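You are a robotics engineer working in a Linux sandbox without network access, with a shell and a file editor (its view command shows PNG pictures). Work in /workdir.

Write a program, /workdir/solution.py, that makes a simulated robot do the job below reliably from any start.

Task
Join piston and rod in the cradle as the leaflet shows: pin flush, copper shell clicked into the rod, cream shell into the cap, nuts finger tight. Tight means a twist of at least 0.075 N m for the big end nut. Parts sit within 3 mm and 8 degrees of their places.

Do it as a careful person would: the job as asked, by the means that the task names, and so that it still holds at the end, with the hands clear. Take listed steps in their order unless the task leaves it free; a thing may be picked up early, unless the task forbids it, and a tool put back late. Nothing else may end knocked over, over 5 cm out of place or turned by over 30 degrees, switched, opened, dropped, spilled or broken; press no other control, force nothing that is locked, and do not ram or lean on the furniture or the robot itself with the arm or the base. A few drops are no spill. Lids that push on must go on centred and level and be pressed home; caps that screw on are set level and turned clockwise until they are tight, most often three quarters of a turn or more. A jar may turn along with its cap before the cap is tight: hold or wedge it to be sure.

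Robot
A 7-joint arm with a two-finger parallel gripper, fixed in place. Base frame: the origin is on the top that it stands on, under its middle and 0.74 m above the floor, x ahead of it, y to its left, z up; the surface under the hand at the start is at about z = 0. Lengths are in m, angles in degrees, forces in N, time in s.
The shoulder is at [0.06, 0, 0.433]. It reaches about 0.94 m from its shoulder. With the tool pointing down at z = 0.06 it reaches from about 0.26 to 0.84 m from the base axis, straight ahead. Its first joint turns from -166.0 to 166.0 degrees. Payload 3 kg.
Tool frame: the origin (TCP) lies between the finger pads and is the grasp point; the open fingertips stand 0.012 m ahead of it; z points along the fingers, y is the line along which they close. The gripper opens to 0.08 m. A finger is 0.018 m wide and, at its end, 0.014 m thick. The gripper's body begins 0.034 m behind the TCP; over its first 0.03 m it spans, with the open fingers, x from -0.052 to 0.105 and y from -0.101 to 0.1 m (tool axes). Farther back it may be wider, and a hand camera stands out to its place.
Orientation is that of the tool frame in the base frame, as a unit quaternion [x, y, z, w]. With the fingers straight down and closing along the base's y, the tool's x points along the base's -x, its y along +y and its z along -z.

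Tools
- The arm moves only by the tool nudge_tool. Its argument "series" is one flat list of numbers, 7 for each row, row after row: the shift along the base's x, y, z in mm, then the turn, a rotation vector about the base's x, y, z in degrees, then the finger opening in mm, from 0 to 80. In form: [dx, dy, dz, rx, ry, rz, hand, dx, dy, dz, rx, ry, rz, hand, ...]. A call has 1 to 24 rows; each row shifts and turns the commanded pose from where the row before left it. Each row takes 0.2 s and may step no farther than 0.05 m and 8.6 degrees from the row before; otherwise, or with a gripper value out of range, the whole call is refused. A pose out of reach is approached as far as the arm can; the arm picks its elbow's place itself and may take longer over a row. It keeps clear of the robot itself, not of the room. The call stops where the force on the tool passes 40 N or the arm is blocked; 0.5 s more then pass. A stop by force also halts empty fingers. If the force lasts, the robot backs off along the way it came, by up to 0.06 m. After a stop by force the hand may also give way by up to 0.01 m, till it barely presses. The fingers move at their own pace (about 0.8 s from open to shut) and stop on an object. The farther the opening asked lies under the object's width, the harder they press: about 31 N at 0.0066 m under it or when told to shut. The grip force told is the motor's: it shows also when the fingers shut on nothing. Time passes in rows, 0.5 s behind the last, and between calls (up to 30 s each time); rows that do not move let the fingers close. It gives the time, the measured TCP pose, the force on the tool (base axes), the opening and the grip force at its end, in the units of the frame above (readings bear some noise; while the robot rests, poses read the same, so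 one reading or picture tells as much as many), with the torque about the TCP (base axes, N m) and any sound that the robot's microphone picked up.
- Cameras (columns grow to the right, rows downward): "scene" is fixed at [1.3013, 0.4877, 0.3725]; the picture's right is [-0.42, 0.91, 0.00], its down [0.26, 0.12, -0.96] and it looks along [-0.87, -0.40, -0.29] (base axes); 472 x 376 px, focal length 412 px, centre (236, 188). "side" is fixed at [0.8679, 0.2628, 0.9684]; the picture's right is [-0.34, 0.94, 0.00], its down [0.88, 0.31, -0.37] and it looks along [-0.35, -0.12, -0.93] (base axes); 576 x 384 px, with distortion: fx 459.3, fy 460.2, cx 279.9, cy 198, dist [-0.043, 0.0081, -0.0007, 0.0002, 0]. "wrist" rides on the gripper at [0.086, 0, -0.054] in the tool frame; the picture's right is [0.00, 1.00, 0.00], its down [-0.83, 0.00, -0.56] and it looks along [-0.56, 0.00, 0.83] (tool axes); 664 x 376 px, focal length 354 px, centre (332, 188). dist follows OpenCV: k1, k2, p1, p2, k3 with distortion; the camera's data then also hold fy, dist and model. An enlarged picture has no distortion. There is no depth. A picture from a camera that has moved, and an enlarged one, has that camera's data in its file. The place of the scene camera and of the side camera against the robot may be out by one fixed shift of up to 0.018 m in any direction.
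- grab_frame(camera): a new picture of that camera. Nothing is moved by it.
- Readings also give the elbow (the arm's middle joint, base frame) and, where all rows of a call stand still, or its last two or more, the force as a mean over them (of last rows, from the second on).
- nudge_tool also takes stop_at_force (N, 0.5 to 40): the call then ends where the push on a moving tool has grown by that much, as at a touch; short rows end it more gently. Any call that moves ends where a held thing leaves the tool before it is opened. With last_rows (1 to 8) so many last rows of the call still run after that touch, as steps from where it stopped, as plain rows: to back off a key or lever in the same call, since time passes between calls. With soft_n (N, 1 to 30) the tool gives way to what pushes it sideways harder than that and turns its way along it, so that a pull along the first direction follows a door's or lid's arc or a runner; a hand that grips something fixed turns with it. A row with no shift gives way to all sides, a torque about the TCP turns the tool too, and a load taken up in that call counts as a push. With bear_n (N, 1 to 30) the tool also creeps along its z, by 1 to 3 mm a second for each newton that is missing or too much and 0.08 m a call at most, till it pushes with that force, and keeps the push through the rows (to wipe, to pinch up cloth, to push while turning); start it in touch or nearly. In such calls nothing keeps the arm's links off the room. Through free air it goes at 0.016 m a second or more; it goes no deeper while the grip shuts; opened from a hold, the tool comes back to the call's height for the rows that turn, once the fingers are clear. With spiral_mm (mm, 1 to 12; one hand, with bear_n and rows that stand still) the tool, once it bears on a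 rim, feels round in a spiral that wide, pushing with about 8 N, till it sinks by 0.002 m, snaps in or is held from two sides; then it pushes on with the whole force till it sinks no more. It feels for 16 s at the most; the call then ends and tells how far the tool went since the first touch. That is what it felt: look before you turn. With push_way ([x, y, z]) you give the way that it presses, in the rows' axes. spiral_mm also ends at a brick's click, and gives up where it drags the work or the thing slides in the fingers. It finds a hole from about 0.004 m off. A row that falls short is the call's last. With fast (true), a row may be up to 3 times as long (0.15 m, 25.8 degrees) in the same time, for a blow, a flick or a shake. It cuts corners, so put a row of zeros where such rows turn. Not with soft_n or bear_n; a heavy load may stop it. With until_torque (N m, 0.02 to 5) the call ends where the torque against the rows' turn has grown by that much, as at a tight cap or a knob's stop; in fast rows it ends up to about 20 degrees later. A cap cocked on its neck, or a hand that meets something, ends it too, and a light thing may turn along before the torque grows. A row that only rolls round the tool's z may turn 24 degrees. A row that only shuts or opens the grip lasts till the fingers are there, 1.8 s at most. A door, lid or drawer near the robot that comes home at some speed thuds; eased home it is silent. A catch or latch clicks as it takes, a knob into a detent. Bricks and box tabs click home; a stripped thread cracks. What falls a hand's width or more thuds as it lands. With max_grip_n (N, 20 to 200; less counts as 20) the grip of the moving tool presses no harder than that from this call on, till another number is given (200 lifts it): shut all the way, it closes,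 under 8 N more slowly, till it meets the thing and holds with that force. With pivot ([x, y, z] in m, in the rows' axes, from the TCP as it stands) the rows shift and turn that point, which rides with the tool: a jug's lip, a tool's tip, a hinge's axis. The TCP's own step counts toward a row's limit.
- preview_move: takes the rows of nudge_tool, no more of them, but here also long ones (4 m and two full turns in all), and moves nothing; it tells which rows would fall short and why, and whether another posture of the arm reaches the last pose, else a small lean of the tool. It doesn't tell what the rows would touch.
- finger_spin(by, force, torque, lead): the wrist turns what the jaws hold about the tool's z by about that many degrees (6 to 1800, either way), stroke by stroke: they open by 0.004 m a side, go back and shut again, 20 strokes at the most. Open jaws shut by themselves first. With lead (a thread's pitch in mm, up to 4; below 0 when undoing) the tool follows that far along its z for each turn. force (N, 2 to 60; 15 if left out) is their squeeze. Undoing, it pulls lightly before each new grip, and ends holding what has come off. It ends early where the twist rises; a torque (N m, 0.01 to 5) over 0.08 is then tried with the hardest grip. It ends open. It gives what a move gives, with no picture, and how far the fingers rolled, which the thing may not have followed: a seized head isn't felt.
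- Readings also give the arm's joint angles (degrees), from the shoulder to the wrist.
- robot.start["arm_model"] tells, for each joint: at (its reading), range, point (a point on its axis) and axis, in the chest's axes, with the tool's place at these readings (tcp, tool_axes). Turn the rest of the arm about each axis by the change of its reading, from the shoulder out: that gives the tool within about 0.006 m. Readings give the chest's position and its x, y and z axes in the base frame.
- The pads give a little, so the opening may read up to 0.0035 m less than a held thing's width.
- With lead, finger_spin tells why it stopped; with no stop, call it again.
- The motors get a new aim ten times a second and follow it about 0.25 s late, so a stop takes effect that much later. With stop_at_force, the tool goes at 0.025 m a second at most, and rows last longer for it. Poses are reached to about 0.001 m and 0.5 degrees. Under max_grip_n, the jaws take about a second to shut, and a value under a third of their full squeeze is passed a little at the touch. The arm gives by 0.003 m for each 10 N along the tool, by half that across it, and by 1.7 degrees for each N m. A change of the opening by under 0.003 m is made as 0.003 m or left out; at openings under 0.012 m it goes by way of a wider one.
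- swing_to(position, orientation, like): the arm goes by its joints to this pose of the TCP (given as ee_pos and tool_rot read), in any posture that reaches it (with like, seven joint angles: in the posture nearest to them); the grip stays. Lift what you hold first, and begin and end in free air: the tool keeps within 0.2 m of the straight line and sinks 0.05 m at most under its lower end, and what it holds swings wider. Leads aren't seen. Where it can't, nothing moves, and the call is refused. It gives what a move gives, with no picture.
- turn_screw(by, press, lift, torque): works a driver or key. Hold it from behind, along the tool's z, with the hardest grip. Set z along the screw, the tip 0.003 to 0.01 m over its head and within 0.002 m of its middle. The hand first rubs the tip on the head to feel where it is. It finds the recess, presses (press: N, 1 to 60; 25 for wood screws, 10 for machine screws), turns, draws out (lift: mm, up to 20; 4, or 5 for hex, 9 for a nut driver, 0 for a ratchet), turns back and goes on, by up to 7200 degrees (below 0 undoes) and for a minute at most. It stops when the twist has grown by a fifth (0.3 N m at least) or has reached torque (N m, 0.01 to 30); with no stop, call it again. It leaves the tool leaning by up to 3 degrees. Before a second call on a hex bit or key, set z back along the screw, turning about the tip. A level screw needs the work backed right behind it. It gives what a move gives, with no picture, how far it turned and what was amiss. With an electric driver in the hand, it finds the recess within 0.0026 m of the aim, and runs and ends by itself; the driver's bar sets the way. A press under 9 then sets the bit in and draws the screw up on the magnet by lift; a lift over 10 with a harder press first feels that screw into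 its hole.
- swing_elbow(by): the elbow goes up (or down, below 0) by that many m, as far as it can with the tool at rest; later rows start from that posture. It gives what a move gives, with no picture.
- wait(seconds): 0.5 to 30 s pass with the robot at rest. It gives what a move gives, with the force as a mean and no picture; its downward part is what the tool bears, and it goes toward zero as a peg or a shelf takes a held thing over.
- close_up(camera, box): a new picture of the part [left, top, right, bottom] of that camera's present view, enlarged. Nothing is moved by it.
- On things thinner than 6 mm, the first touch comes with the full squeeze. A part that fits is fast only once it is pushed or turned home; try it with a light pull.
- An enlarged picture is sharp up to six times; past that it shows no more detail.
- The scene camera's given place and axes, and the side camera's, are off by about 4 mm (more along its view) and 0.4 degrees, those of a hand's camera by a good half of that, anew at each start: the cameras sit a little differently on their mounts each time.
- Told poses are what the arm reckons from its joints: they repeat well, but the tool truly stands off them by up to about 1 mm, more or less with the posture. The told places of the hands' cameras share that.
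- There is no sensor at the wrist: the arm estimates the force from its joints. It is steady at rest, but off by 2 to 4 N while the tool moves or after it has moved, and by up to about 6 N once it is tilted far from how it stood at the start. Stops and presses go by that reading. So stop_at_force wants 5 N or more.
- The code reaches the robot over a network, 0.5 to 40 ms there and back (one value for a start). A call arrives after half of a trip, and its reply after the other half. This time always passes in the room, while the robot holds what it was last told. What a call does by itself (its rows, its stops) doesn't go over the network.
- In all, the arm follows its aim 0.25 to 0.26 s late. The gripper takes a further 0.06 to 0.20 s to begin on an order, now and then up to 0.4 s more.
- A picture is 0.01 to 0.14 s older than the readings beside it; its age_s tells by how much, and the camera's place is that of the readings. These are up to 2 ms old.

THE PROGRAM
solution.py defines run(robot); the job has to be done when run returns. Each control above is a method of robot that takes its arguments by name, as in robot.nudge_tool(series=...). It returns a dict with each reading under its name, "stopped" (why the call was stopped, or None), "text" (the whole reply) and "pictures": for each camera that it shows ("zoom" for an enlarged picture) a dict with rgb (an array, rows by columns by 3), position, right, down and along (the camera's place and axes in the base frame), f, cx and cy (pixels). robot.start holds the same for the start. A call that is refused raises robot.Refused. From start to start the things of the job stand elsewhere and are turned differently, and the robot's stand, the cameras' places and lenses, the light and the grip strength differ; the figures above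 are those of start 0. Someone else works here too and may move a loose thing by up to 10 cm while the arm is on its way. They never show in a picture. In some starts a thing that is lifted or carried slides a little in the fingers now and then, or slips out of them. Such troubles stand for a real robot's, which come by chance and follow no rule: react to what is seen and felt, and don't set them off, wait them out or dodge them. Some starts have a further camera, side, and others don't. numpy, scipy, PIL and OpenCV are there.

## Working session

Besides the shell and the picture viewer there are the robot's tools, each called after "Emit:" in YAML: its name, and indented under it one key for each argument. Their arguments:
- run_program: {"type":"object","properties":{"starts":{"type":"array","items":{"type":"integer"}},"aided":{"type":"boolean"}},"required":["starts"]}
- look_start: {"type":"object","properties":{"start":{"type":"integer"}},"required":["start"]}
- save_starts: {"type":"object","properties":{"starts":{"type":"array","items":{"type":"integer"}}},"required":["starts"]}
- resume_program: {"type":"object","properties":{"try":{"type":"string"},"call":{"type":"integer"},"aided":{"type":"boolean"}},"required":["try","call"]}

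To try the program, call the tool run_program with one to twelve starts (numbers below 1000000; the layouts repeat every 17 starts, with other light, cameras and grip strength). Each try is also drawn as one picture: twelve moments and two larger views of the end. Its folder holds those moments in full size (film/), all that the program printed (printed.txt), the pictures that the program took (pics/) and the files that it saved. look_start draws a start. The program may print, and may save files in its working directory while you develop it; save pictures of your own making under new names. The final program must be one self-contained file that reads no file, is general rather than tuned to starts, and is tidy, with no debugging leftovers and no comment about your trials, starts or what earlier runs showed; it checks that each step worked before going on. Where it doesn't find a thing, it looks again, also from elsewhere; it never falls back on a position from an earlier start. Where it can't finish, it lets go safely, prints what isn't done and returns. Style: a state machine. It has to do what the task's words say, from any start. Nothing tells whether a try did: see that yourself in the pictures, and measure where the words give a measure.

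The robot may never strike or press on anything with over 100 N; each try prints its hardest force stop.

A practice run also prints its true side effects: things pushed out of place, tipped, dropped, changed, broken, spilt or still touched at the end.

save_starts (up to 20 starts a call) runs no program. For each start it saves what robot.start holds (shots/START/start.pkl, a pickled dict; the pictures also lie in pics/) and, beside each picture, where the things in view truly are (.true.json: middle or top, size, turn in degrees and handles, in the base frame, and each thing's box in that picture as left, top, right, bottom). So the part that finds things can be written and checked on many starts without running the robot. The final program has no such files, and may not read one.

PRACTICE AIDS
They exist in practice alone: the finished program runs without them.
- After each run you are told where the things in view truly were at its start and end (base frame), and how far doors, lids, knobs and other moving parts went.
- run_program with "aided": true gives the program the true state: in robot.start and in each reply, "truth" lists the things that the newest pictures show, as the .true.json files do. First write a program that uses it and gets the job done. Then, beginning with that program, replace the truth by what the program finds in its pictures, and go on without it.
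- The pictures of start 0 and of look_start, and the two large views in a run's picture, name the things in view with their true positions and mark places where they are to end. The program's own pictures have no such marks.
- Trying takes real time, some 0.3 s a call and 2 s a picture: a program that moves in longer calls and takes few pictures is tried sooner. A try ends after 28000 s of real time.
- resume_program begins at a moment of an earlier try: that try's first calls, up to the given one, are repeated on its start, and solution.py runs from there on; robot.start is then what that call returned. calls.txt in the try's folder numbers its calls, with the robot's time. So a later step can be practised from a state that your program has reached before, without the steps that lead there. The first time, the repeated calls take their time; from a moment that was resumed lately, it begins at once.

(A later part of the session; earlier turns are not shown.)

```bash
cd /workdir && cat -n src/g_hand.py; cat -n src/i_job.py
```

```text
     1	
     2	
     3	# ---------------------------------------------------------------------------------- handling
     4	
     5	@dataclass
     6	class Plan:
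     7	    cost: float
     8	    grasp: Grasp
     9	    pick_posture: np.ndarray
    10	    path: list                  # poses of the part, from free air to where it is let go
    11	    place_posture: np.ndarray
    12	    tools: list                 # the tool's poses where it takes the part and where it lets go
    13	    outcome: np.ndarray = None  # where a part that is only laid down will come to rest
    14	
    15	
    16	def cheapest(picks):
    17	    return min((cost for cost, _ in picks.values()), default=np.inf)
    18	
    19	
    20	class Hand:
    21	    """Picks parts up, carries them and lets them go."""
    22	    STANDOFF = shift(z=-42)
    23	
    24	    def __init__(self, arm, bench, sight):
    25	        self.arm, self.bench, self.sight = arm, bench, sight
    26	        self.part = None
    27	        self.plan = None
    28	        self.hold = None        # the held part's pose in the tool's frame
    29	        self.origin = None      # where the held part was taken from
    30	        self.regrets = []       # poses of the tool in plans that failed
    31	
    32	    def room(self, tools, opening, touched, without=()):
    33	        """The room (mm) that the hand has at each pose; the fingers may meet the touched parts."""
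    34	        bench, tools = self.bench, np.reshape(tools, (-1, 4, 4))
    35	        room = (HAND + WRIST).gap(tools, bench.obstacles(*without)) - 2
    36	        free = room > 0
    37	        tips, things = fingers(opening), bench.things(*touched, *without) + CHOCKS.at(bench.cradle)
    38	        grazing = np.interp(tips.gap(tools[free], bench.supports()), [-1, -0.1, 0], [0, 3, 30])
    39	        room[free] = np.min([room[free], 2 * tips.gap(tools[free], things) - 2, grazing], 0)
    40	        return room
    41	
    42	    def costs(self, paths, openings, touched, without=()):
    43	        """What it costs to take the tool along each path, and the posture at each path's beginning."""
    44	        if not len(paths):
    45	            return np.zeros(0), np.zeros((0, 7))
    46	        paths, openings = np.array(paths), np.array(openings)
    47	        room, costs, postures = np.full(len(paths), 30.0), np.full(len(paths), np.inf), np.zeros((len(paths), 7))
    48	        for stage, opening in product(range(paths.shape[1])[::-1], set(openings)):
    49	            live = (room > 0) & (openings == opening)
    50	            room[live] = np.minimum(room[live], self.room(paths[live, stage], opening, touched, without))
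    51	        live = room > 0
    52	        if live.any():
    53	            arm, obstacles = self.arm.kinematics, self.bench.obstacles(*without)
    54	            q, strain = arm.postures(paths[live, -1], obstacles)
    55	            for stage in range(paths.shape[1] - 1)[::-1]:
    56	                q, reached = arm.solve(paths[live, stage], q, ease=0.02)
    57	                strain = np.where(reached, np.maximum(strain, arm.strain(q)), np.inf)
    58	            costs[live], postures[live] = strain + 3 * np.exp(-room[live] / 4), q
    59	        for T in self.regrets:
    60	            unlike = (paths[:, -1, :3] - T[:3]) / [0.4, 0.4, 0.4, 0.02]
    61	            costs += 3 * np.exp(-(unlike ** 2).sum((1, 2)))
    62	        return costs, postures
    63	
    64	    def picks(self, part, grasps, hosts=()):
    65	        """The grasps by which a part can be taken from where it lies, each with its cost and posture."""
    66	        stages = np.array([self.STANDOFF, shift(z=-20), shift()])
    67	        paths = [part.pose @ grasp.taking @ stages for grasp in grasps]
    68	        costs, postures = self.costs(paths, [grasp.opening for grasp in grasps], [part, *hosts])
    69	        return {grasp: (cost + grasp.cost, q) for grasp, cost, q in zip(grasps, costs, postures) if np.isfinite(cost)}
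    70	
    71	    def any_picks(self, part, hosts=()):
    72	        """All picks of a part; where it is hard to get at, those with the pads askew as well."""
    73	        grasps = part.grasps + part.other_grasps
    74	        picks = self.picks(part, grasps, hosts)
    75	        for more, skew in enumerate([(10, 0, 0), (0, 0, 16), (0, 0, 32)], 1):
    76	            if cheapest(picks) > 2.5 + more:
    77	                picks.update(self.picks(part, [replace(grasp, skew=side * np.array(skew), cost=grasp.cost + more)
    78	                                               for grasp in grasps for side in (1, -1) if grasp.width < 65], hosts))
    79	        return picks
    80	
    81	    def plans(self, part, picks, options, hosts=(), batch=150):
    82	        """Those of the options (grasp, path of the part, cost) that the arm can carry out, the cheap ones first."""
    83	        options = sorted(((cost + picks[grasp][0], grasp, path) for grasp, path, cost in options if grasp in picks),
    84	                         key=lambda option: option[0])
    85	        for first in range(0, len(options), batch):
    86	            some = options[first:first + batch]
    87	            costs, postures = self.costs([np.array(path) @ grasp.tool for _, grasp, path in some],
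    88	                                         [grasp.opening for _, grasp, _ in some], hosts, [part])
    89	            plans = [Plan(cost + more + 0.05 * np.abs(picks[grasp][1] - q).sum(), grasp, picks[grasp][1], path, q,
    90	                          [part.pose @ grasp.taking, path[-1] @ grasp.tool])
    91	                     for (cost, grasp, path), more, q in zip(some, costs, postures) if np.isfinite(more)]
    92	            yield from sorted(plans, key=lambda plan: plan.cost)
    93	
    94	    def pick(self, part, plan):
    95	        """Take a part by the plan's grasp, after a last look that it is still there, and lift it."""
    96	        arm, grasp = self.arm, plan.grasp
    97	        arm.travel(part.pose @ grasp.taking @ self.STANDOFF, plan.pick_posture, self.bench.obstacles())
    98	        arm.set_grip(grasp.opening)
    99	        view = arm.picture(part.middle, part.shape.radius + 0.01)
   100	        seen = self.sight.track(part, [view], [part.pose], 3, spread(0.7, 0.7), reach=1, sway=0)
   101	        if seen.agreement < 0.45:
   102	            raise Lost(part, 'has been moved')
   103	        self.origin = moved(part.pose, apply(seen.pose, part.shape.middle) - part.middle + arm.drift(view))
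   104	        tool = self.origin @ grasp.taking
   105	        arm.glide(tool @ shift(z=-28))
   106	        if not arm.go(tool, step=2.5, stop_at_force=7) and apart(arm.pose, tool)[0] > 3.5:
   107	            arm.glide(tool @ self.STANDOFF)
   108	            raise Setback(f'the fingers met something on their way to the {part.name}')
   109	        arm.set_grip(0)
   110	        if not -5 < arm.opening - grasp.width < 2.5:
   111	            arm.set_grip(grasp.opening)
   112	            self.withdraw()
   113	            raise Setback(f'the fingers did not get the {part.name}')
   114	        self.part, self.plan, self.hold = part, plan, inverse(arm.pose) @ tool @ inverse(grasp.tool)
   115	        self.hold[1, 3] = inverse(grasp.tool)[1, 3]
   116	        self.feel()
   117	        self.move(moved(part.pose, EZ * 0.012), moved(part.pose, EZ * 0.03 - tool[:3, 2] * 0.012))
   118	
   119	    def feel(self):
   120	        """Make sure that the fingers still hold the part, and keep track of where it is."""
   121	        part = self.part
   122	        if self.arm.opening < self.plan.grasp.width - 5:
   123	            self.part = None
   124	            raise Lost(part, 'has slipped out of the fingers')
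   125	        part.pose = self.arm.pose @ self.hold
   126	
   127	    def move(self, *path, **options):
   128	        """Take the held part straight through free air."""
   129	        try:
   130	            self.arm.glide(*[T @ inverse(self.hold) for T in path], **options)
   131	        finally:
   132	            self.feel()
   133	
   134	    def push(self, *path, force=6):
   135	        """Take the held part along a path on which it may meet something; returns the mm left to its end."""
   136	        self.arm.go(*[T @ inverse(self.hold) for T in path], step=2.5, stop_at_force=force)
   137	        self.feel()
   138	        return apart(self.part.pose, path[-1])[0]
   139	
   140	    def carry(self, place, posture):
   141	        """Take the held part to a place in free air."""
   142	        part = self.part
   143	        try:
   144	            self.arm.travel(place @ inverse(self.hold), posture, self.bench.obstacles(part), part.shape.boxes.at(self.hold))
   145	        finally:
   146	            self.feel()
   147	
   148	    def aim(self, hosts=(), ahead=0.0):
   149	        """Measure how the part sits in the fingers, in one picture with the things that it is to meet."""
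   150	        arm, part = self.arm, self.part
   151	        self.feel()
   152	        view = arm.picture(part.middle, part.shape.radius + 0.008 + ahead)
   153	        grip, ray = inverse(self.hold), unit(part.middle - view.eye) * MM
   154	        strays = [moved(arm.pose @ turn(y=a) @ self.hold, ray * k) for a in range(-21, 22, 3) for k in range(-6, 7, 3)]
   155	        seen = self.sight.track(part, [view], strays, 10, spread([1.5, 0.4, 1.5], [0.5, 3, 0.5]), hosts=hosts, about=grip)
   156	        if seen.agreement < 0.4:
   157	            raise Setback(f'the {part.name} has shifted in the fingers')
   158	        self.hold = inverse(arm.pose) @ seen.pose
   159	        self.feel()
   160	
   161	    def set_down(self, place):
   162	        """Lower the held part onto the bench and let it go."""
   163	        self.push(moved(place, -EZ * 0.3 * MM), force=5)
   164	        self.release(10)
   165	        self.withdraw()
   166	
   167	    def put_back(self):
   168	        """Lay the held part down where it came from or, if there is no way there, right under the hand."""
   169	        place = self.origin
   170	        try:
   171	            self.carry(moved(place, EZ * 0.03), self.plan.pick_posture)
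   172	        except Unreachable:
   173	            place = self.bench.rested(self.part.shape, self.part.pose)
   174	        self.set_down(place)
   175	
   176	    def back_off(self):
   177	        """Draw the empty hand back and up from among the things, feeling its way."""
   178	        arm, back = self.arm, self.arm.pose @ shift(z=-25)
   179	        if arm.pose[2, 3] < 0.3:
   180	            arm.set_grip(arm.opening + 6)
   181	            arm.go(back, moved(back, EZ * 0.06), step=5, stop_at_force=8)
   182	
   183	    def release(self, gap=8):
   184	        self.arm.set_grip(self.plan.grasp.width + gap)
   185	        self.part = None
   186	
   187	    def withdraw(self, distance=40):
   188	        self.arm.glide(self.arm.aim @ shift(z=-distance))
   189	
   190	    def reach(self, paths, costs, opening, touched):
   191	        """Bring the empty fingers to the beginning of the cheapest of some paths of the tool; returns that path."""
   192	        more, postures = self.costs(paths, [opening] * len(paths), touched)
   193	        best = np.argmin(more + costs + 0.1 * np.abs(postures - self.arm.q).sum(1))
   194	        if not np.isfinite(more[best]):
   195	            raise Setback(f'the fingers cannot get at the {touched[0].name}')
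   196	        self.arm.travel(paths[best][0], postures[best], self.bench.obstacles())
   197	        self.arm.set_grip(opening)
   198	        return paths[best]
     1	
     2	
     3	# ------------------------------------------------------------------------------ state machine
     4	
     5	class Job:
     6	    """The states of the job; each does its work and returns the next one."""
     7	    PATIENCE = 8                # rounds that one step of the leaflet may take
     8	
     9	    def __init__(self, robot):
    10	        self.arm, self.bench = Arm(robot), Bench()
    11	        self.sight = Sight(self.arm, self.bench)
    12	        self.hand = Hand(self.arm, self.bench, self.sight)
    13	        bench = self.bench
    14	        self.steps = [SeatPiston(self, bench.piston, [bench.fixture]),
    15	                      StandRod(self, bench.rod, [bench.piston, bench.fixture]),
    16	                      InsertPin(self, bench.pin, [bench.piston, bench.rod]),
    17	                      ClickShell(self, bench.copper, bench.rod, shift(z=ROD_LENGTH)),
    18	                      ClickShell(self, bench.cream, bench.cap, turn(y=180)),
    19	                      FitCap(self, bench.cap, [bench.rod]),
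    20	                      RunNut(self, bench.nuts[0], 1),
    21	                      RunNut(self, bench.nuts[1], -1)]
    22	        self.precautions = [Clear(step, step.part) for step in self.steps[2:]]
    23	        self.task = self.plan = None
    24	        self.oriented = False
    25	        self.rounds = Counter()
    26	
    27	    def run(self):
    28	        state = self.orient
    29	        while state:
    30	            try:
    31	                state = state()
    32	            except Lost as loss:
    33	                print(f'Setback: {loss}.')
    34	                loss.part.pose, loss.part.engaged = None, False
    35	                state = self.recover
    36	            except Setback as setback:
    37	                print(f'Setback: {setback}.')
    38	                self.hand.regrets += self.plan.tools if self.plan else []
    39	                state = self.recover
    40	
    41	    def undone(self):
    42	        return [step for step in self.steps if not step.part.fitted]
    43	
    44	    def orient(self):
    45	        self.sight.find_cradle()
    46	        self.sight.calibrate()
    47	        self.oriented = True
    48	        return self.choose
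    49	
    50	    def choose(self):
    51	        self.plan = None
    52	        if not self.undone():
    53	            return self.review
    54	        self.task = step = self.undone()[0]
    55	        if self.bench.missing():
    56	            return self.search
    57	        if step.part is self.bench.rod and self.precautions:
    58	            return self.make_room
    59	        self.rounds[step] += 1
    60	        if self.rounds[step] > self.PATIENCE:
    61	            return self.leave
    62	        if step.part.engaged:
    63	            return self.check
    64	        self.task, self.plan = step.prepare()
    65	        return self.fetch
    66	
    67	    def search(self):
    68	        """Find the missing parts; one that shows nowhere on the bench may have dropped into its seat."""
    69	        if self.sight.survey():
    70	            return self.choose
    71	        step, missing = self.task, self.bench.missing()
    72	        print(f'Setback: the {missing[0].name} is nowhere to be seen.')
    73	        self.rounds['vain searches'] += 1
    74	        if self.rounds['vain searches'] > 2:
    75	            return self.leave
    76	        if missing == [step.part] and step.seats():
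    77	            step.part.pose = step.seats()[0]
    78	            return self.check
    79	        return self.search
    80	
    81	    def make_room(self):
    82	        precaution = self.precautions[0]
    83	        self.rounds[precaution] += 1
    84	        if self.rounds[precaution] > 3 or not precaution.needed():
    85	            self.precautions.remove(precaution)
    86	            return self.choose
    87	        self.task, self.plan = precaution.prepare()
    88	        return self.fetch
    89	
    90	    def fetch(self):
    91	        self.hand.pick(self.task.part, self.plan)
    92	        self.hand.carry(self.plan.path[0], self.plan.place_posture)
    93	        self.hand.aim()
    94	        return self.fit
    95	
    96	    def fit(self):
    97	        self.task.fit(self.plan)
    98	        return self.check
    99	
   100	    def check(self):
   101	        self.task.check()
   102	        self.task.finish()
   103	        return self.choose
   104	
   105	    def review(self):
   106	        """Make sure that the later steps have not undone the first ones."""
   107	        for step in self.steps[:3]:
   108	            try:
   109	                step.check()
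   110	            except Setback as setback:
   111	                print(f'In doubt: {setback}.')
   112	        return self.leave
   113	
   114	    def recover(self):
   115	        self.plan = None
   116	        self.rounds['setbacks'] += 1
   117	        if self.rounds['setbacks'] > 3 * self.PATIENCE:
   118	            return self.leave
   119	        if self.hand.part:
   120	            self.hand.put_back()
   121	        self.hand.back_off()
   122	        return self.choose if self.oriented else self.orient
   123	
   124	    def leave(self):
   125	        with suppress(Setback):
   126	            if self.hand.part:
   127	                self.hand.put_back()
   128	        with suppress(Setback):
   129	            if self.oriented:
   130	                self.sight.stand_back(0, -40)
   131	        undone = ', '.join(step.part.name for step in self.undone())
   132	        print(f'Not fitted: {undone}.' if undone else 'Piston and rod are joined.')
   133	
   134	
   135	def run(robot):
   136	    Job(robot).run()
```

```bash
cd /workdir && cat -n src/h_steps.py
```

```text
     1	
     2	
     3	# ------------------------------------------------------------------------------------- steps
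     4	
     5	def tilt_of(tool):
     6	    """How far the fingers lean from straight down; below zero where the camera is then under the hand."""
     7	    return np.copysign(angle(tool[:3, 2], -EZ), tool[2, 0])
     8	
     9	
    10	class Step:
    11	    """One step of the leaflet: where a part belongs, how it gets there and how that is checked."""
    12	    approach = ()               # the part's poses on its way in, relative to its seat
    13	    retries = [(x * mm, y * mm) for mm in (0.8, 1.6) for x, y in [(1, 0), (-1, 0), (0, 1), (0, -1)]]    # mm aside
    14	
    15	    def __init__(self, job, part, hosts=()):
    16	        self.arm, self.bench, self.sight, self.hand = job.arm, job.bench, job.sight, job.hand
    17	        self.part, self.hosts = part, hosts
    18	
    19	    def seats(self):
    20	        """The poses in which the part is fitted."""
    21	        raise NotImplementedError
    22	
    23	    def suits(self, tool):
    24	        """What it costs to hold the part with this pose of the tool in the seat's frame; None if it won't do."""
    25	        return 0
    26	
    27	    def plan(self):
    28	        options = [(grasp, [seat @ stage @ twin for stage in self.approach], cost)
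    29	                   for twin, grasp in product(self.part.twins, self.part.grasps)
    30	                   if (cost := self.suits(twin @ grasp.tool)) is not None for seat in self.seats()]
    31	        picks = self.hand.picks(self.part, list(dict.fromkeys(grasp for grasp, _, _ in options)), self.near_hosts())
    32	        return next(self.hand.plans(self.part, picks, options, self.hosts), None)
    33	
    34	    def near_hosts(self):
    35	        """The hosts, if the part already lies on them."""
    36	        return self.hosts if any(apart(self.part.pose, seat)[0] < 35 for seat in self.seats()) else ()
    37	
    38	    def measure_hosts(self):
    39	        """Measure anew what the part goes onto: the cap lies loose, and the rod has play in its fork."""
    40	        bench = self.bench
    41	        if bench.cap in self.hosts:
    42	            self.sight.measure(bench.cap)
    43	        if bench.rod in self.hosts:
    44	            seen = self.sight.examine(bench.rod, *StandRod.SIGHTING, [bench.fixture])
    45	            if seen.agreement > 0.45:
    46	                bench.rod.pose = seen.pose
    47	
    48	    def prepare(self):
    49	        """Measure what this step needs; returns the step that can be done now, with its plan."""
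    50	        self.measure_hosts()
    51	        self.sight.measure(self.part)
    52	        plan = self.plan()
    53	        return (self, plan) if plan else LayDown(self, self.part).prepare()
    54	
    55	    def enter(self, hover, goal, slack, ahead=0.012):
    56	        """Take the held part from where it hovers into a fit, aiming anew until it goes in; returns the mm left."""
    57	        hand, way = self.hand, unit((goal - hover)[:3, 3])
    58	        across = np.delete(goal[:3, :3], np.abs(way @ goal[:3, :3]).argmax(), 1)
    59	        for aside in [(0, 0), (0, 0), *self.retries]:
    60	            hand.move(hover)
    61	            hand.aim(self.hosts, ahead)
    62	            if hand.room(goal @ inverse(hand.hold), hand.plan.grasp.opening, self.hosts, [self.part])[0] <= -3:
    63	                raise Setback(f'the {self.part.name} sits too crooked in the fingers')
    64	            offset = across @ aside * MM
    65	            hand.move(moved(hover, offset + way * 1.5 * MM))
    66	            left = hand.push(moved(goal, offset))
    67	            if left < slack:
    68	                return left
    69	        hand.move(hover)
    70	        raise Setback(f'the {self.part.name} does not go in')
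    71	
    72	    def inspect(self, *how):
    73	        """Measure the part in its seat; returns its shift (mm) and turn (degrees) from there."""
    74	        part = self.part
    75	        part.pose = seat = self.seats()[0]
    76	        seen = self.sight.examine(part, *how, self.hosts)
    77	        if seen.agreement < 0.45:
    78	            raise Lost(part, 'is not in its place')
    79	        part.pose = seen.pose
    80	        error = inverse(seat) @ part.pose
    81	        return error[:3, 3] / MM, Rotation.from_matrix(error[:3, :3]).as_rotvec(degrees=True)
    82	
    83	    def require(self, condition, fault):
    84	        if not condition:
    85	            raise Setback(f'the {self.part.name} {fault}')
    86	
    87	    def finish(self):
    88	        self.part.fitted = True
    89	
    90	    def join(self, host):
    91	        """Count the part as a piece of its host from now on."""
    92	        host.shape = host.shape.joined(self.part.shape, inverse(host.pose) @ self.seats()[0])
    93	        self.part.pose, self.part.fitted = None, True
    94	
    95	
    96	class SeatPiston(Step):
    97	    approach = shift(y=-35, z=30), shift(z=13), shift()
    98	
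    99	    def seats(self):
   100	        return [self.bench.cradle @ PISTON_SEAT]
   101	
   102	    def suits(self, tool):
   103	        return abs(tilt_of(tool) + 24) / 20 if tool[1, 2] > 0.1 and tilt_of(tool) > -50 else None
   104	
   105	    def fit(self, plan):
   106	        _, hover, seat = plan.path
   107	        floor = seat @ shift(z=-0.7)
   108	        if self.enter(hover, floor, 7) > 2.5:
   109	            self.hand.push(floor, force=9)
   110	        self.hand.release()
   111	        self.hand.withdraw()
   112	
   113	    def check(self):
   114	        off, turned = self.inspect([(160, 210), range(-20, 201, 20), (45, 60)], spread(1.5, [2, 2, 4]),
   115	                                   [shift(z=z) @ T for z in (0, 4) for T in wobbles(PISTON)])
   116	        self.require(np.linalg.norm(off) < 2.2 and np.linalg.norm(turned) < 6, 'does not sit squarely in the cup')
   117	
   118	
   119	class StandRod(Step):
   120	    approach = (turn(x=ROD_LEAN) @ shift(y=-12, z=50) @ turn(x=3), turn(x=ROD_LEAN) @ shift(z=29) @ turn(x=3),
   121	                turn(x=ROD_LEAN + 3), shift())
   122	    retries = [(x, 0) for x in (1.4, -1.4, 2.8, -2.8, 4.2, -4.2)]
   123	    SIGHTING = ([(210, 260), [*range(-40, 61, 20), *range(120, 221, 20)], (20, 35)], spread(1.5, 2),
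   124	                [turn(x, y, z) for x, y, z in product(range(-6, 7, 2), repeat=3)])
   125	
   126	    def seats(self):
   127	        return [pose(apply(self.bench.piston.pose, EZ * PIN_HEIGHT * MM), (self.bench.cradle @ ROD_SEAT)[:3, :3])]
   128	
   129	    def suits(self, tool):
   130	        return abs(abs(tilt_of(tool)) - 72) / 15 + 2 * (tilt_of(tool) < 0) if 55 < abs(tilt_of(tool)) < 95 else None
   131	
   132	    def fit(self, plan):
   133	        _, hover, upright, seat = plan.path
   134	        self.enter(hover, upright, 2.5)
   135	        axis = self.seats()[0][:3, 0]
   136	        self.hand.push(*[pose(seat[:3, 3]) @ turn(*axis * a) @ pose(R=seat[:3, :3]) for a in (8, 6, 4, 2, 0.7)], force=8)
   137	        if apart(self.part.pose, seat)[1] > 4:
   138	            self.hand.move(upright, hover)
   139	            raise Setback('the rod does not go into the fork')
   140	        self.hand.release()
   141	        self.hand.withdraw()
   142	
   143	    def check(self):
   144	        off, turned = self.inspect(*self.SIGHTING)
   145	        self.require(np.linalg.norm(off) < 2.8 and np.linalg.norm(turned) < 6, 'does not stand as it should')
   146	
   147	
   148	class InsertPin(Step):
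   149	    approach = shift(x=-75, z=15), shift(x=-58), shift(x=-27)
   150	
   151	    def seats(self):
   152	        return [self.bench.piston.pose @ shift(z=PIN_HEIGHT) @ twin for twin in HALF_TURNS]
   153	
   154	    def suits(self, tool):
   155	        if tool[0, 3] < 0 < tool[0, 2] and -34 < tilt_of(tool) < -14:
   156	            return abs(tilt_of(tool) + 20) / 10 + 4 * abs(tool[2, 1])
   157	
   158	    def fit(self, plan):
   159	        _, hover, inside = plan.path
   160	        self.enter(hover, inside, 3, 0)
   161	        self.hand.release()
   162	        self.part.engaged = True
   163	        self.hand.withdraw()
   164	        self.push_home(6)
   165	
   166	    def push_home(self, force):
   167	        """Push with shut fingertips until they meet the piston's boss, which leaves the pin flush with it."""
   168	        arm, paths, costs = self.arm, [], []
   169	        seat = max(self.seats(), key=lambda seat: seat[:3, 0] @ (seat - self.part.pose)[:3, 3])
   170	        along, proud = seat[:3, 0], apart(seat, self.part.pose)[0]
   171	        for tilt, roll in product(range(36, 81, 4), (0, 180)):
   172	            tool = turn(y=180 - tilt) @ turn(z=roll)
   173	            tips = apply(tool, fingertips(0).corners)
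   174	            nose = tips[tips[:, 0].argmax()] * [1, 0, 1]
   175	            paths.append([seat @ shift(x=-PIN_LENGTH / 2 - back) @ pose(-nose) @ tool for back in (50, 0)])
   176	            costs.append(abs(tilt - 64) / 20)
   177	        start, home = self.hand.reach(paths, costs, 0, [self.part, *self.hosts])
   178	        arm.glide(moved(home, -along * (proud + 5) * MM))
   179	        arm.go(moved(home, along * 1 * MM), step=2.5, stop_at_force=force)
   180	        arm.glide(start)
   181	        arm.set_grip(60)
   182	
   183	    def check(self):
   184	        for pushes_left in (2, 1, 0):
   185	            off, _ = self.inspect([(140, 190), (30, 45, 135, 150), (20, 35)], spread([3, 0.1, 0.1], 0.1),
   186	                                  [shift(x=x) for x in range(-36, 37)])
   187	            if abs(off[0]) < 1.8:
   188	                return
   189	            self.require(pushes_left, 'is not flush')
   190	            self.push_home(11 - 2 * pushes_left)
   191	
   192	
   193	class ClickShell(Step):
   194	    approach = shift(z=45), shift(z=26), shift(z=2.5)
   195	
   196	    def __init__(self, job, part, host, seat):
   197	        super().__init__(job, part, [host])
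   198	        self.host, self.seat = host, seat
   199	
   200	    def seats(self):
   201	        seat = self.host.pose @ self.seat
   202	        return [seat] if self.host.fitted or angle(seat[:3, 2], EZ) < 3 else []
   203	
   204	    def prepare(self):
   205	        self.arm.snapped = False
   206	        self.measure_hosts()
   207	        if self.seats():
   208	            self.sight.measure(self.part)
   209	            if plan := self.plan():
   210	                return self, plan
   211	        host_to_blame = not self.host.fitted and (not self.seats() or self.hand.picks(self.part, self.part.grasps))
   212	        return LayDown(self, self.host if host_to_blame else self.part).prepare()
   213	
   214	    def fit(self, plan):
   215	        _, hover, above = plan.path
   216	        self.enter(hover, above, 2.5)
   217	        self.hand.release(4)
   218	        self.press(above @ shift(z=-2.5) @ plan.grasp.tool)
   219	
   220	    def press(self, tool):
   221	        """Press the shell home with the shut fingertips."""
   222	        arm = self.arm
   223	        arm.glide(tool @ shift(z=-14))
   224	        arm.set_grip(0)
   225	        if not arm.snapped:
   226	            arm.press(tool @ shift(z=4), 36)
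   227	        arm.glide(tool @ shift(z=-45))
   228	        arm.set_grip(60)
   229	
   230	    def check(self):
   231	        for presses_left in (2, 1, 0):
   232	            self.measure_hosts()
   233	            if not self.seats():
   234	                raise Lost(self.part, f'is no longer in the {self.host.name}')
   235	            off, turned = self.inspect([(140, 190), range(0, 360, 20), (40, 55)], spread(1.5, [5, 1, 1]),
   236	                                       [shift(z=z) @ turn(x=a) for z in range(5) for a in range(-24, 25, 3)])
   237	            self.require(abs(off[0]) < 2.5 and np.abs(turned).max() < 7, 'lies askew')
   238	            if (self.arm.snapped and abs(off[2]) < 2) or (not presses_left and abs(off[2]) < 0.5):
   239	                return
   240	            self.require(presses_left, 'does not click in')
   241	            tools = [self.seats()[0] @ grasp.tool for grasp in self.part.grasps]
   242	            self.press(self.hand.reach([[T @ shift(z=-45), T] for T in tools], 0, 0, [self.part, self.host])[-1])
   243	
   244	    def finish(self):
   245	        self.join(self.host)
   246	
   247	
   248	class FitCap(Step):
   249	    approach = shift(z=62), shift(z=STUD_TOP - ROD_LENGTH + 4), shift()
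   250	
   251	    def seats(self):
   252	        return [self.bench.rod.pose @ shift(z=ROD_LENGTH)]
   253	
   254	    def suits(self, tool):
   255	        tilt = tilt_of(tool)
   256	        return abs(tilt - 64) / 15 + 3 * (tilt < 0) if 0 < tilt < 85 or -50 < tilt < -30 else None
   257	
   258	    def fit(self, plan):
   259	        _, hover, seat = plan.path
   260	        self.enter(hover, seat @ shift(z=-0.5), 4)
   261	        self.hand.release()
   262	        self.hand.withdraw()
   263	
   264	    def check(self):
   265	        off, turned = self.inspect([(150, 200), [*range(-40, 41, 20), *range(140, 221, 20)], (20, 35)], spread(1.5, 2),
   266	                                   [shift(z=z) @ turn(x=a) for z in range(0, 25, 2) for a in range(-9, 10, 3)])
   267	        self.require(np.linalg.norm(off) < 2 and np.linalg.norm(turned) < 4, 'does not sit down on the rod')
   268	
   269	    def finish(self):
   270	        self.join(self.bench.rod)
   271	
   272	
   273	class RunNut(Step):
   274	    approach = shift(z=35), shift(z=14), shift()
   275	    START = 8.0                 # mm over its seat at which the nut meets the stud
   276	    HIGH = 16.0                 # mm over the seat at which the tool can turn all round above the cap's back
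   277	    LOW = 14.0                  # mm over the seat at which it can turn by 30 degrees to either side of the bore
   278	    TIGHT = 0.15                # N m
   279	
   280	    def __init__(self, job, part, side):
   281	        super().__init__(job, part, [job.bench.rod])
   282	        self.side = side
   283	
   284	    def seats(self):
   285	        return [self.bench.rod.pose @ shift(y=self.side * STUD_Y, z=ROD_LENGTH + CAP_HEIGHT + NUT_HEIGHT / 2)]
   286	
   287	    def suits(self, tool):
   288	        return 3 * abs(tool[1, 1]) if tool[2, 2] < -0.99 else None
   289	
   290	    def fit(self, plan):
   291	        self.enter(plan.path[1], moved(plan.path[2], self.seats()[0][:3, 2] * (self.START - 2) * MM), 2.9, 0.015)
   292	        self.hand.part, self.part.engaged = None, True
   293	        self.spin(1080)
   294	        self.hand.withdraw(20)
   295	
   296	    def spin(self, by):
   297	        """Turn the nut by so many degrees; returns whether it came tight."""
   298	        reply = self.arm.call('finger_spin', by=float(by), force=20, lead=PITCH, torque=self.TIGHT)
   299	        self.arm.aim, self.arm.grip = self.arm.pose, self.arm.opening
   300	        return 'torque' in (reply['stopped'] or '')
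   301	
   302	    def roll(self, T):
   303	        """The angle, about the stud, from the rod's bore to the y of a frame."""
   304	        x, y = (inverse(self.seats()[0]) @ T)[:2, 1]
   305	        return np.degrees(np.arctan2(y, x))
   306	
   307	    def tool(self, level, roll):
   308	        return self.seats()[0] @ shift(z=level) @ turn(z=roll - 90) @ turn(y=180)
   309	
   310	    def locate(self):
   311	        """Measure the nut from where the hand is; returns its height and how far aside the tool has to aim."""
   312	        part, seat = self.part, self.seats()[0]
   313	        view = self.arm.picture(seat[:3, 3], 0.025)
   314	        strays = [seat @ shift(z=z) @ turn(z=a) for z in range(10) for a in range(0, 60, 10)]
   315	        seen = self.sight.track(part, [view], strays, 2, spread([0.5, 0.5, 2], [2, 2, 10]), hosts=self.hosts)
   316	        if seen.agreement < 0.45:
   317	            raise Lost(part, 'is not on its stud')
   318	        part.pose = seen.pose
   319	        off = (inverse(seat) @ part.pose)[:3, 3]
   320	        return off[2] / MM, self.arm.drift(view) + seat[:3, :2] @ off[:2]
   321	
   322	    def straddle(self, level, aside):
   323	        """Put the open fingers beside the flats that lie most nearly across the bore; returns their roll."""
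   324	        arm, flats = self.arm, (self.roll(self.part.pose) + 22) % 60 - 22
   325	        now, least = self.roll(arm.pose), np.degrees(arm.q[6]) - 30         # leaves the wrist room for a stroke
   326	        rolls = np.linspace(now, now + least + (flats - now - least) % 180, 4)
   327	        path = [self.tool(max(level, self.HIGH) + 2, roll) for roll in rolls] + [self.tool(level, rolls[-1])]
   328	        arm.glide(*[moved(T, aside) for T in path])
   329	        return flats
   330	
   331	    def run_down(self):
   332	        """Turn the nut nearly down to its seat, with wide strokes above the cap's back."""
   333	        for _ in range(5):
   334	            height, aside = self.locate()
   335	            if height < 0.9:
   336	                return
   337	            drop = min(height - 0.4, 3 * PITCH)
   338	            self.straddle(max(self.HIGH + drop, self.LOW + height), aside)
   339	            self.spin(360 * drop / PITCH)
   340	
   341	    def tighten(self):
   342	        """Turn the nut with short strokes beside the cap's back, until it refuses to go on time after time."""
   343	        refusals = 0
   344	        height, aside = self.locate()
   345	        for _ in range(26):
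   346	            self.require(height < 1.5, 'does not run down its stud')
   347	            flats = self.straddle(self.LOW + max(height, 0), aside)
   348	            stroke = min(flats + 30, 40)
   349	            tight = self.spin(stroke)
   350	            height, aside = self.locate()
   351	            followed = (flats - self.roll(self.part.pose) + 10) % 60 - 10
   352	            refusals = refusals + 1 if tight or followed < 0.4 * stroke else 0
   353	            if refusals >= (2 if tight else 3) and height < 0.9:
   354	                return
   355	        raise Setback(f'the {self.part.name} does not come tight')
   356	
   357	    def check(self):
   358	        paths = [[self.tool(level, roll) for level in (45, 25)] for roll in (0, 180)]
   359	        self.hand.reach(paths, 0, 21, [self.part, *self.hosts])
   360	        self.run_down()
   361	        self.tighten()
   362	        self.hand.withdraw()
   363	
   364	    def finish(self):
   365	        self.join(self.bench.rod)
   366	
   367	
   368	class LayDown(Step):
   369	    """Lays a part down in another place or attitude, from which a step can be done."""
   370	
   371	    def __init__(self, step, part):
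   372	        super().__init__(step, part)
   373	        self.step = step
   374	
   375	    def prepare(self):
   376	        plan = self.plan()
   377	        self.require(plan, 'cannot be got at')
   378	        return self, plan
   379	
   380	    def holds(self, picks, rest):
   381	        """The best ways (cost, grasp, attitude, rest) to hold the part over level ground in or near a rest."""
   382	        part, ways = self.part, []
   383	        about = pose(part.shape.middle)
   384	        for up in np.unique(np.round([(rest @ twin)[2, :3] for twin in part.twins], 4) + 0, axis=0):
   385	            lying = aligning(up, EZ)
   386	            for grasp, lean in product(picks, (0, 5, -5, 10, -10, 15, -15, 20, -20)):
   387	                attitude = lying @ about @ turn(*grasp.tool[:3, 1] * lean) @ inverse(about)
   388	                tool = moved(attitude, -EZ * apply(attitude, part.shape.corners)[:, 2].min()) @ grasp.tool
   389	                if tool[2, 2] < -0.4:
   390	                    room = (HAND + WRIST).gap(tool, LEVEL)[0] - 2
   391	                    if room > 1 and fingers(grasp.opening).gap(tool, LEVEL)[0] > -1:
   392	                        ways.append((picks[grasp][0] + abs(lean) / 5 + 3 * np.exp(-room / 4), grasp, attitude, lying, lean))
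   393	        return sorted(ways, key=lambda way: way[0])[:6]
   394	
   395	    def prospect(self, place):
   396	        """What the step would cost with the part in some place."""
   397	        with self.bench.supposing({self.part: place}):
   398	            plan = self.step.plan()
   399	        return plan.cost if plan else np.inf
   400	
   401	    def plan(self):
   402	        part, bench = self.part, self.bench
   403	        picks = self.hand.any_picks(part, self.step.near_hosts())
   404	        spots, detours = bench.free_spots(part), []
   405	        for rest in part.rests:
   406	            options, places = [], {}
   407	            for (_, grasp, attitude, lying, lean), (cost, spot), yaw in product(self.holds(picks, rest), spots, range(0, 360, 30)):
   408	                frame = pose(spot) @ turn(z=yaw) @ pose(-apply(lying, part.shape.middle))
   409	                low = bench.rested(part.shape, frame @ attitude)
   410	                path = [moved(low, EZ * 0.04), low]
   411	                places[id(path)] = bench.rested(part.shape, frame @ lying)
   412	                options.append((grasp, path, cost + abs(lean) / 5))
   413	            tried, good = set(), []
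   414	            for plan in self.hand.plans(part, picks, options):
   415	                plan.outcome = places[id(plan.path)]
   416	                key = plan.outcome.round(3).tobytes()
   417	                if key not in tried:
   418	                    tried.add(key)
   419	                    if len(tried) == 1:
   420	                        detours.append((angle(plan.outcome[2, :3], part.pose[2, :3]) < 10, len(detours), plan))
   421	                    if np.isfinite(prospect := self.prospect(plan.outcome)):
   422	                        good.append((plan.cost + prospect, len(good), plan))
   423	                    if len(good) == 5 or len(tried) == 40:
   424	                        break
   425	            if good:
   426	                return min(good)[-1]
   427	        return min(detours)[-1] if detours else None
   428	
   429	    def fit(self, plan):
   430	        low = plan.path[-1]
   431	        self.hand.move(moved(low, EZ * 8 * MM))
   432	        self.hand.set_down(low)
   433	        self.part.pose = plan.outcome
   434	
   435	    def check(self):
   436	        self.sight.measure(self.part)
   437	
   438	    def finish(self):
   439	        """Laying a part down completes no step."""
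   440	
   441	
   442	class Clear(LayDown):
   443	    """Moves a part in good time from a place where the standing rod would shut it off."""
   444	
   445	    def assembly(self):
   446	        bench, rod = self.bench, self.bench.cradle @ ROD_SEAT
   447	        return {bench.piston: bench.cradle @ PISTON_SEAT, bench.rod: rod, bench.cap: rod @ shift(z=ROD_LENGTH)}
   448	
   449	    def needed(self):
   450	        with self.bench.supposing({**self.assembly(), self.part: moved(self.part.pose, -0.7 * MM * EZ)}):
   451	            later = cheapest(self.hand.any_picks(self.part))
   452	        return later > 3 and later > cheapest(self.hand.any_picks(self.part)) + 1
   453	
   454	    def prepare(self):
   455	        self.sight.measure(self.part)
   456	        return super().prepare()
   457	
   458	    def prospect(self, place):
   459	        with self.bench.supposing({**self.assembly(), self.part: place}):
   460	            return cheapest(self.hand.picks(self.part, self.part.grasps))
```

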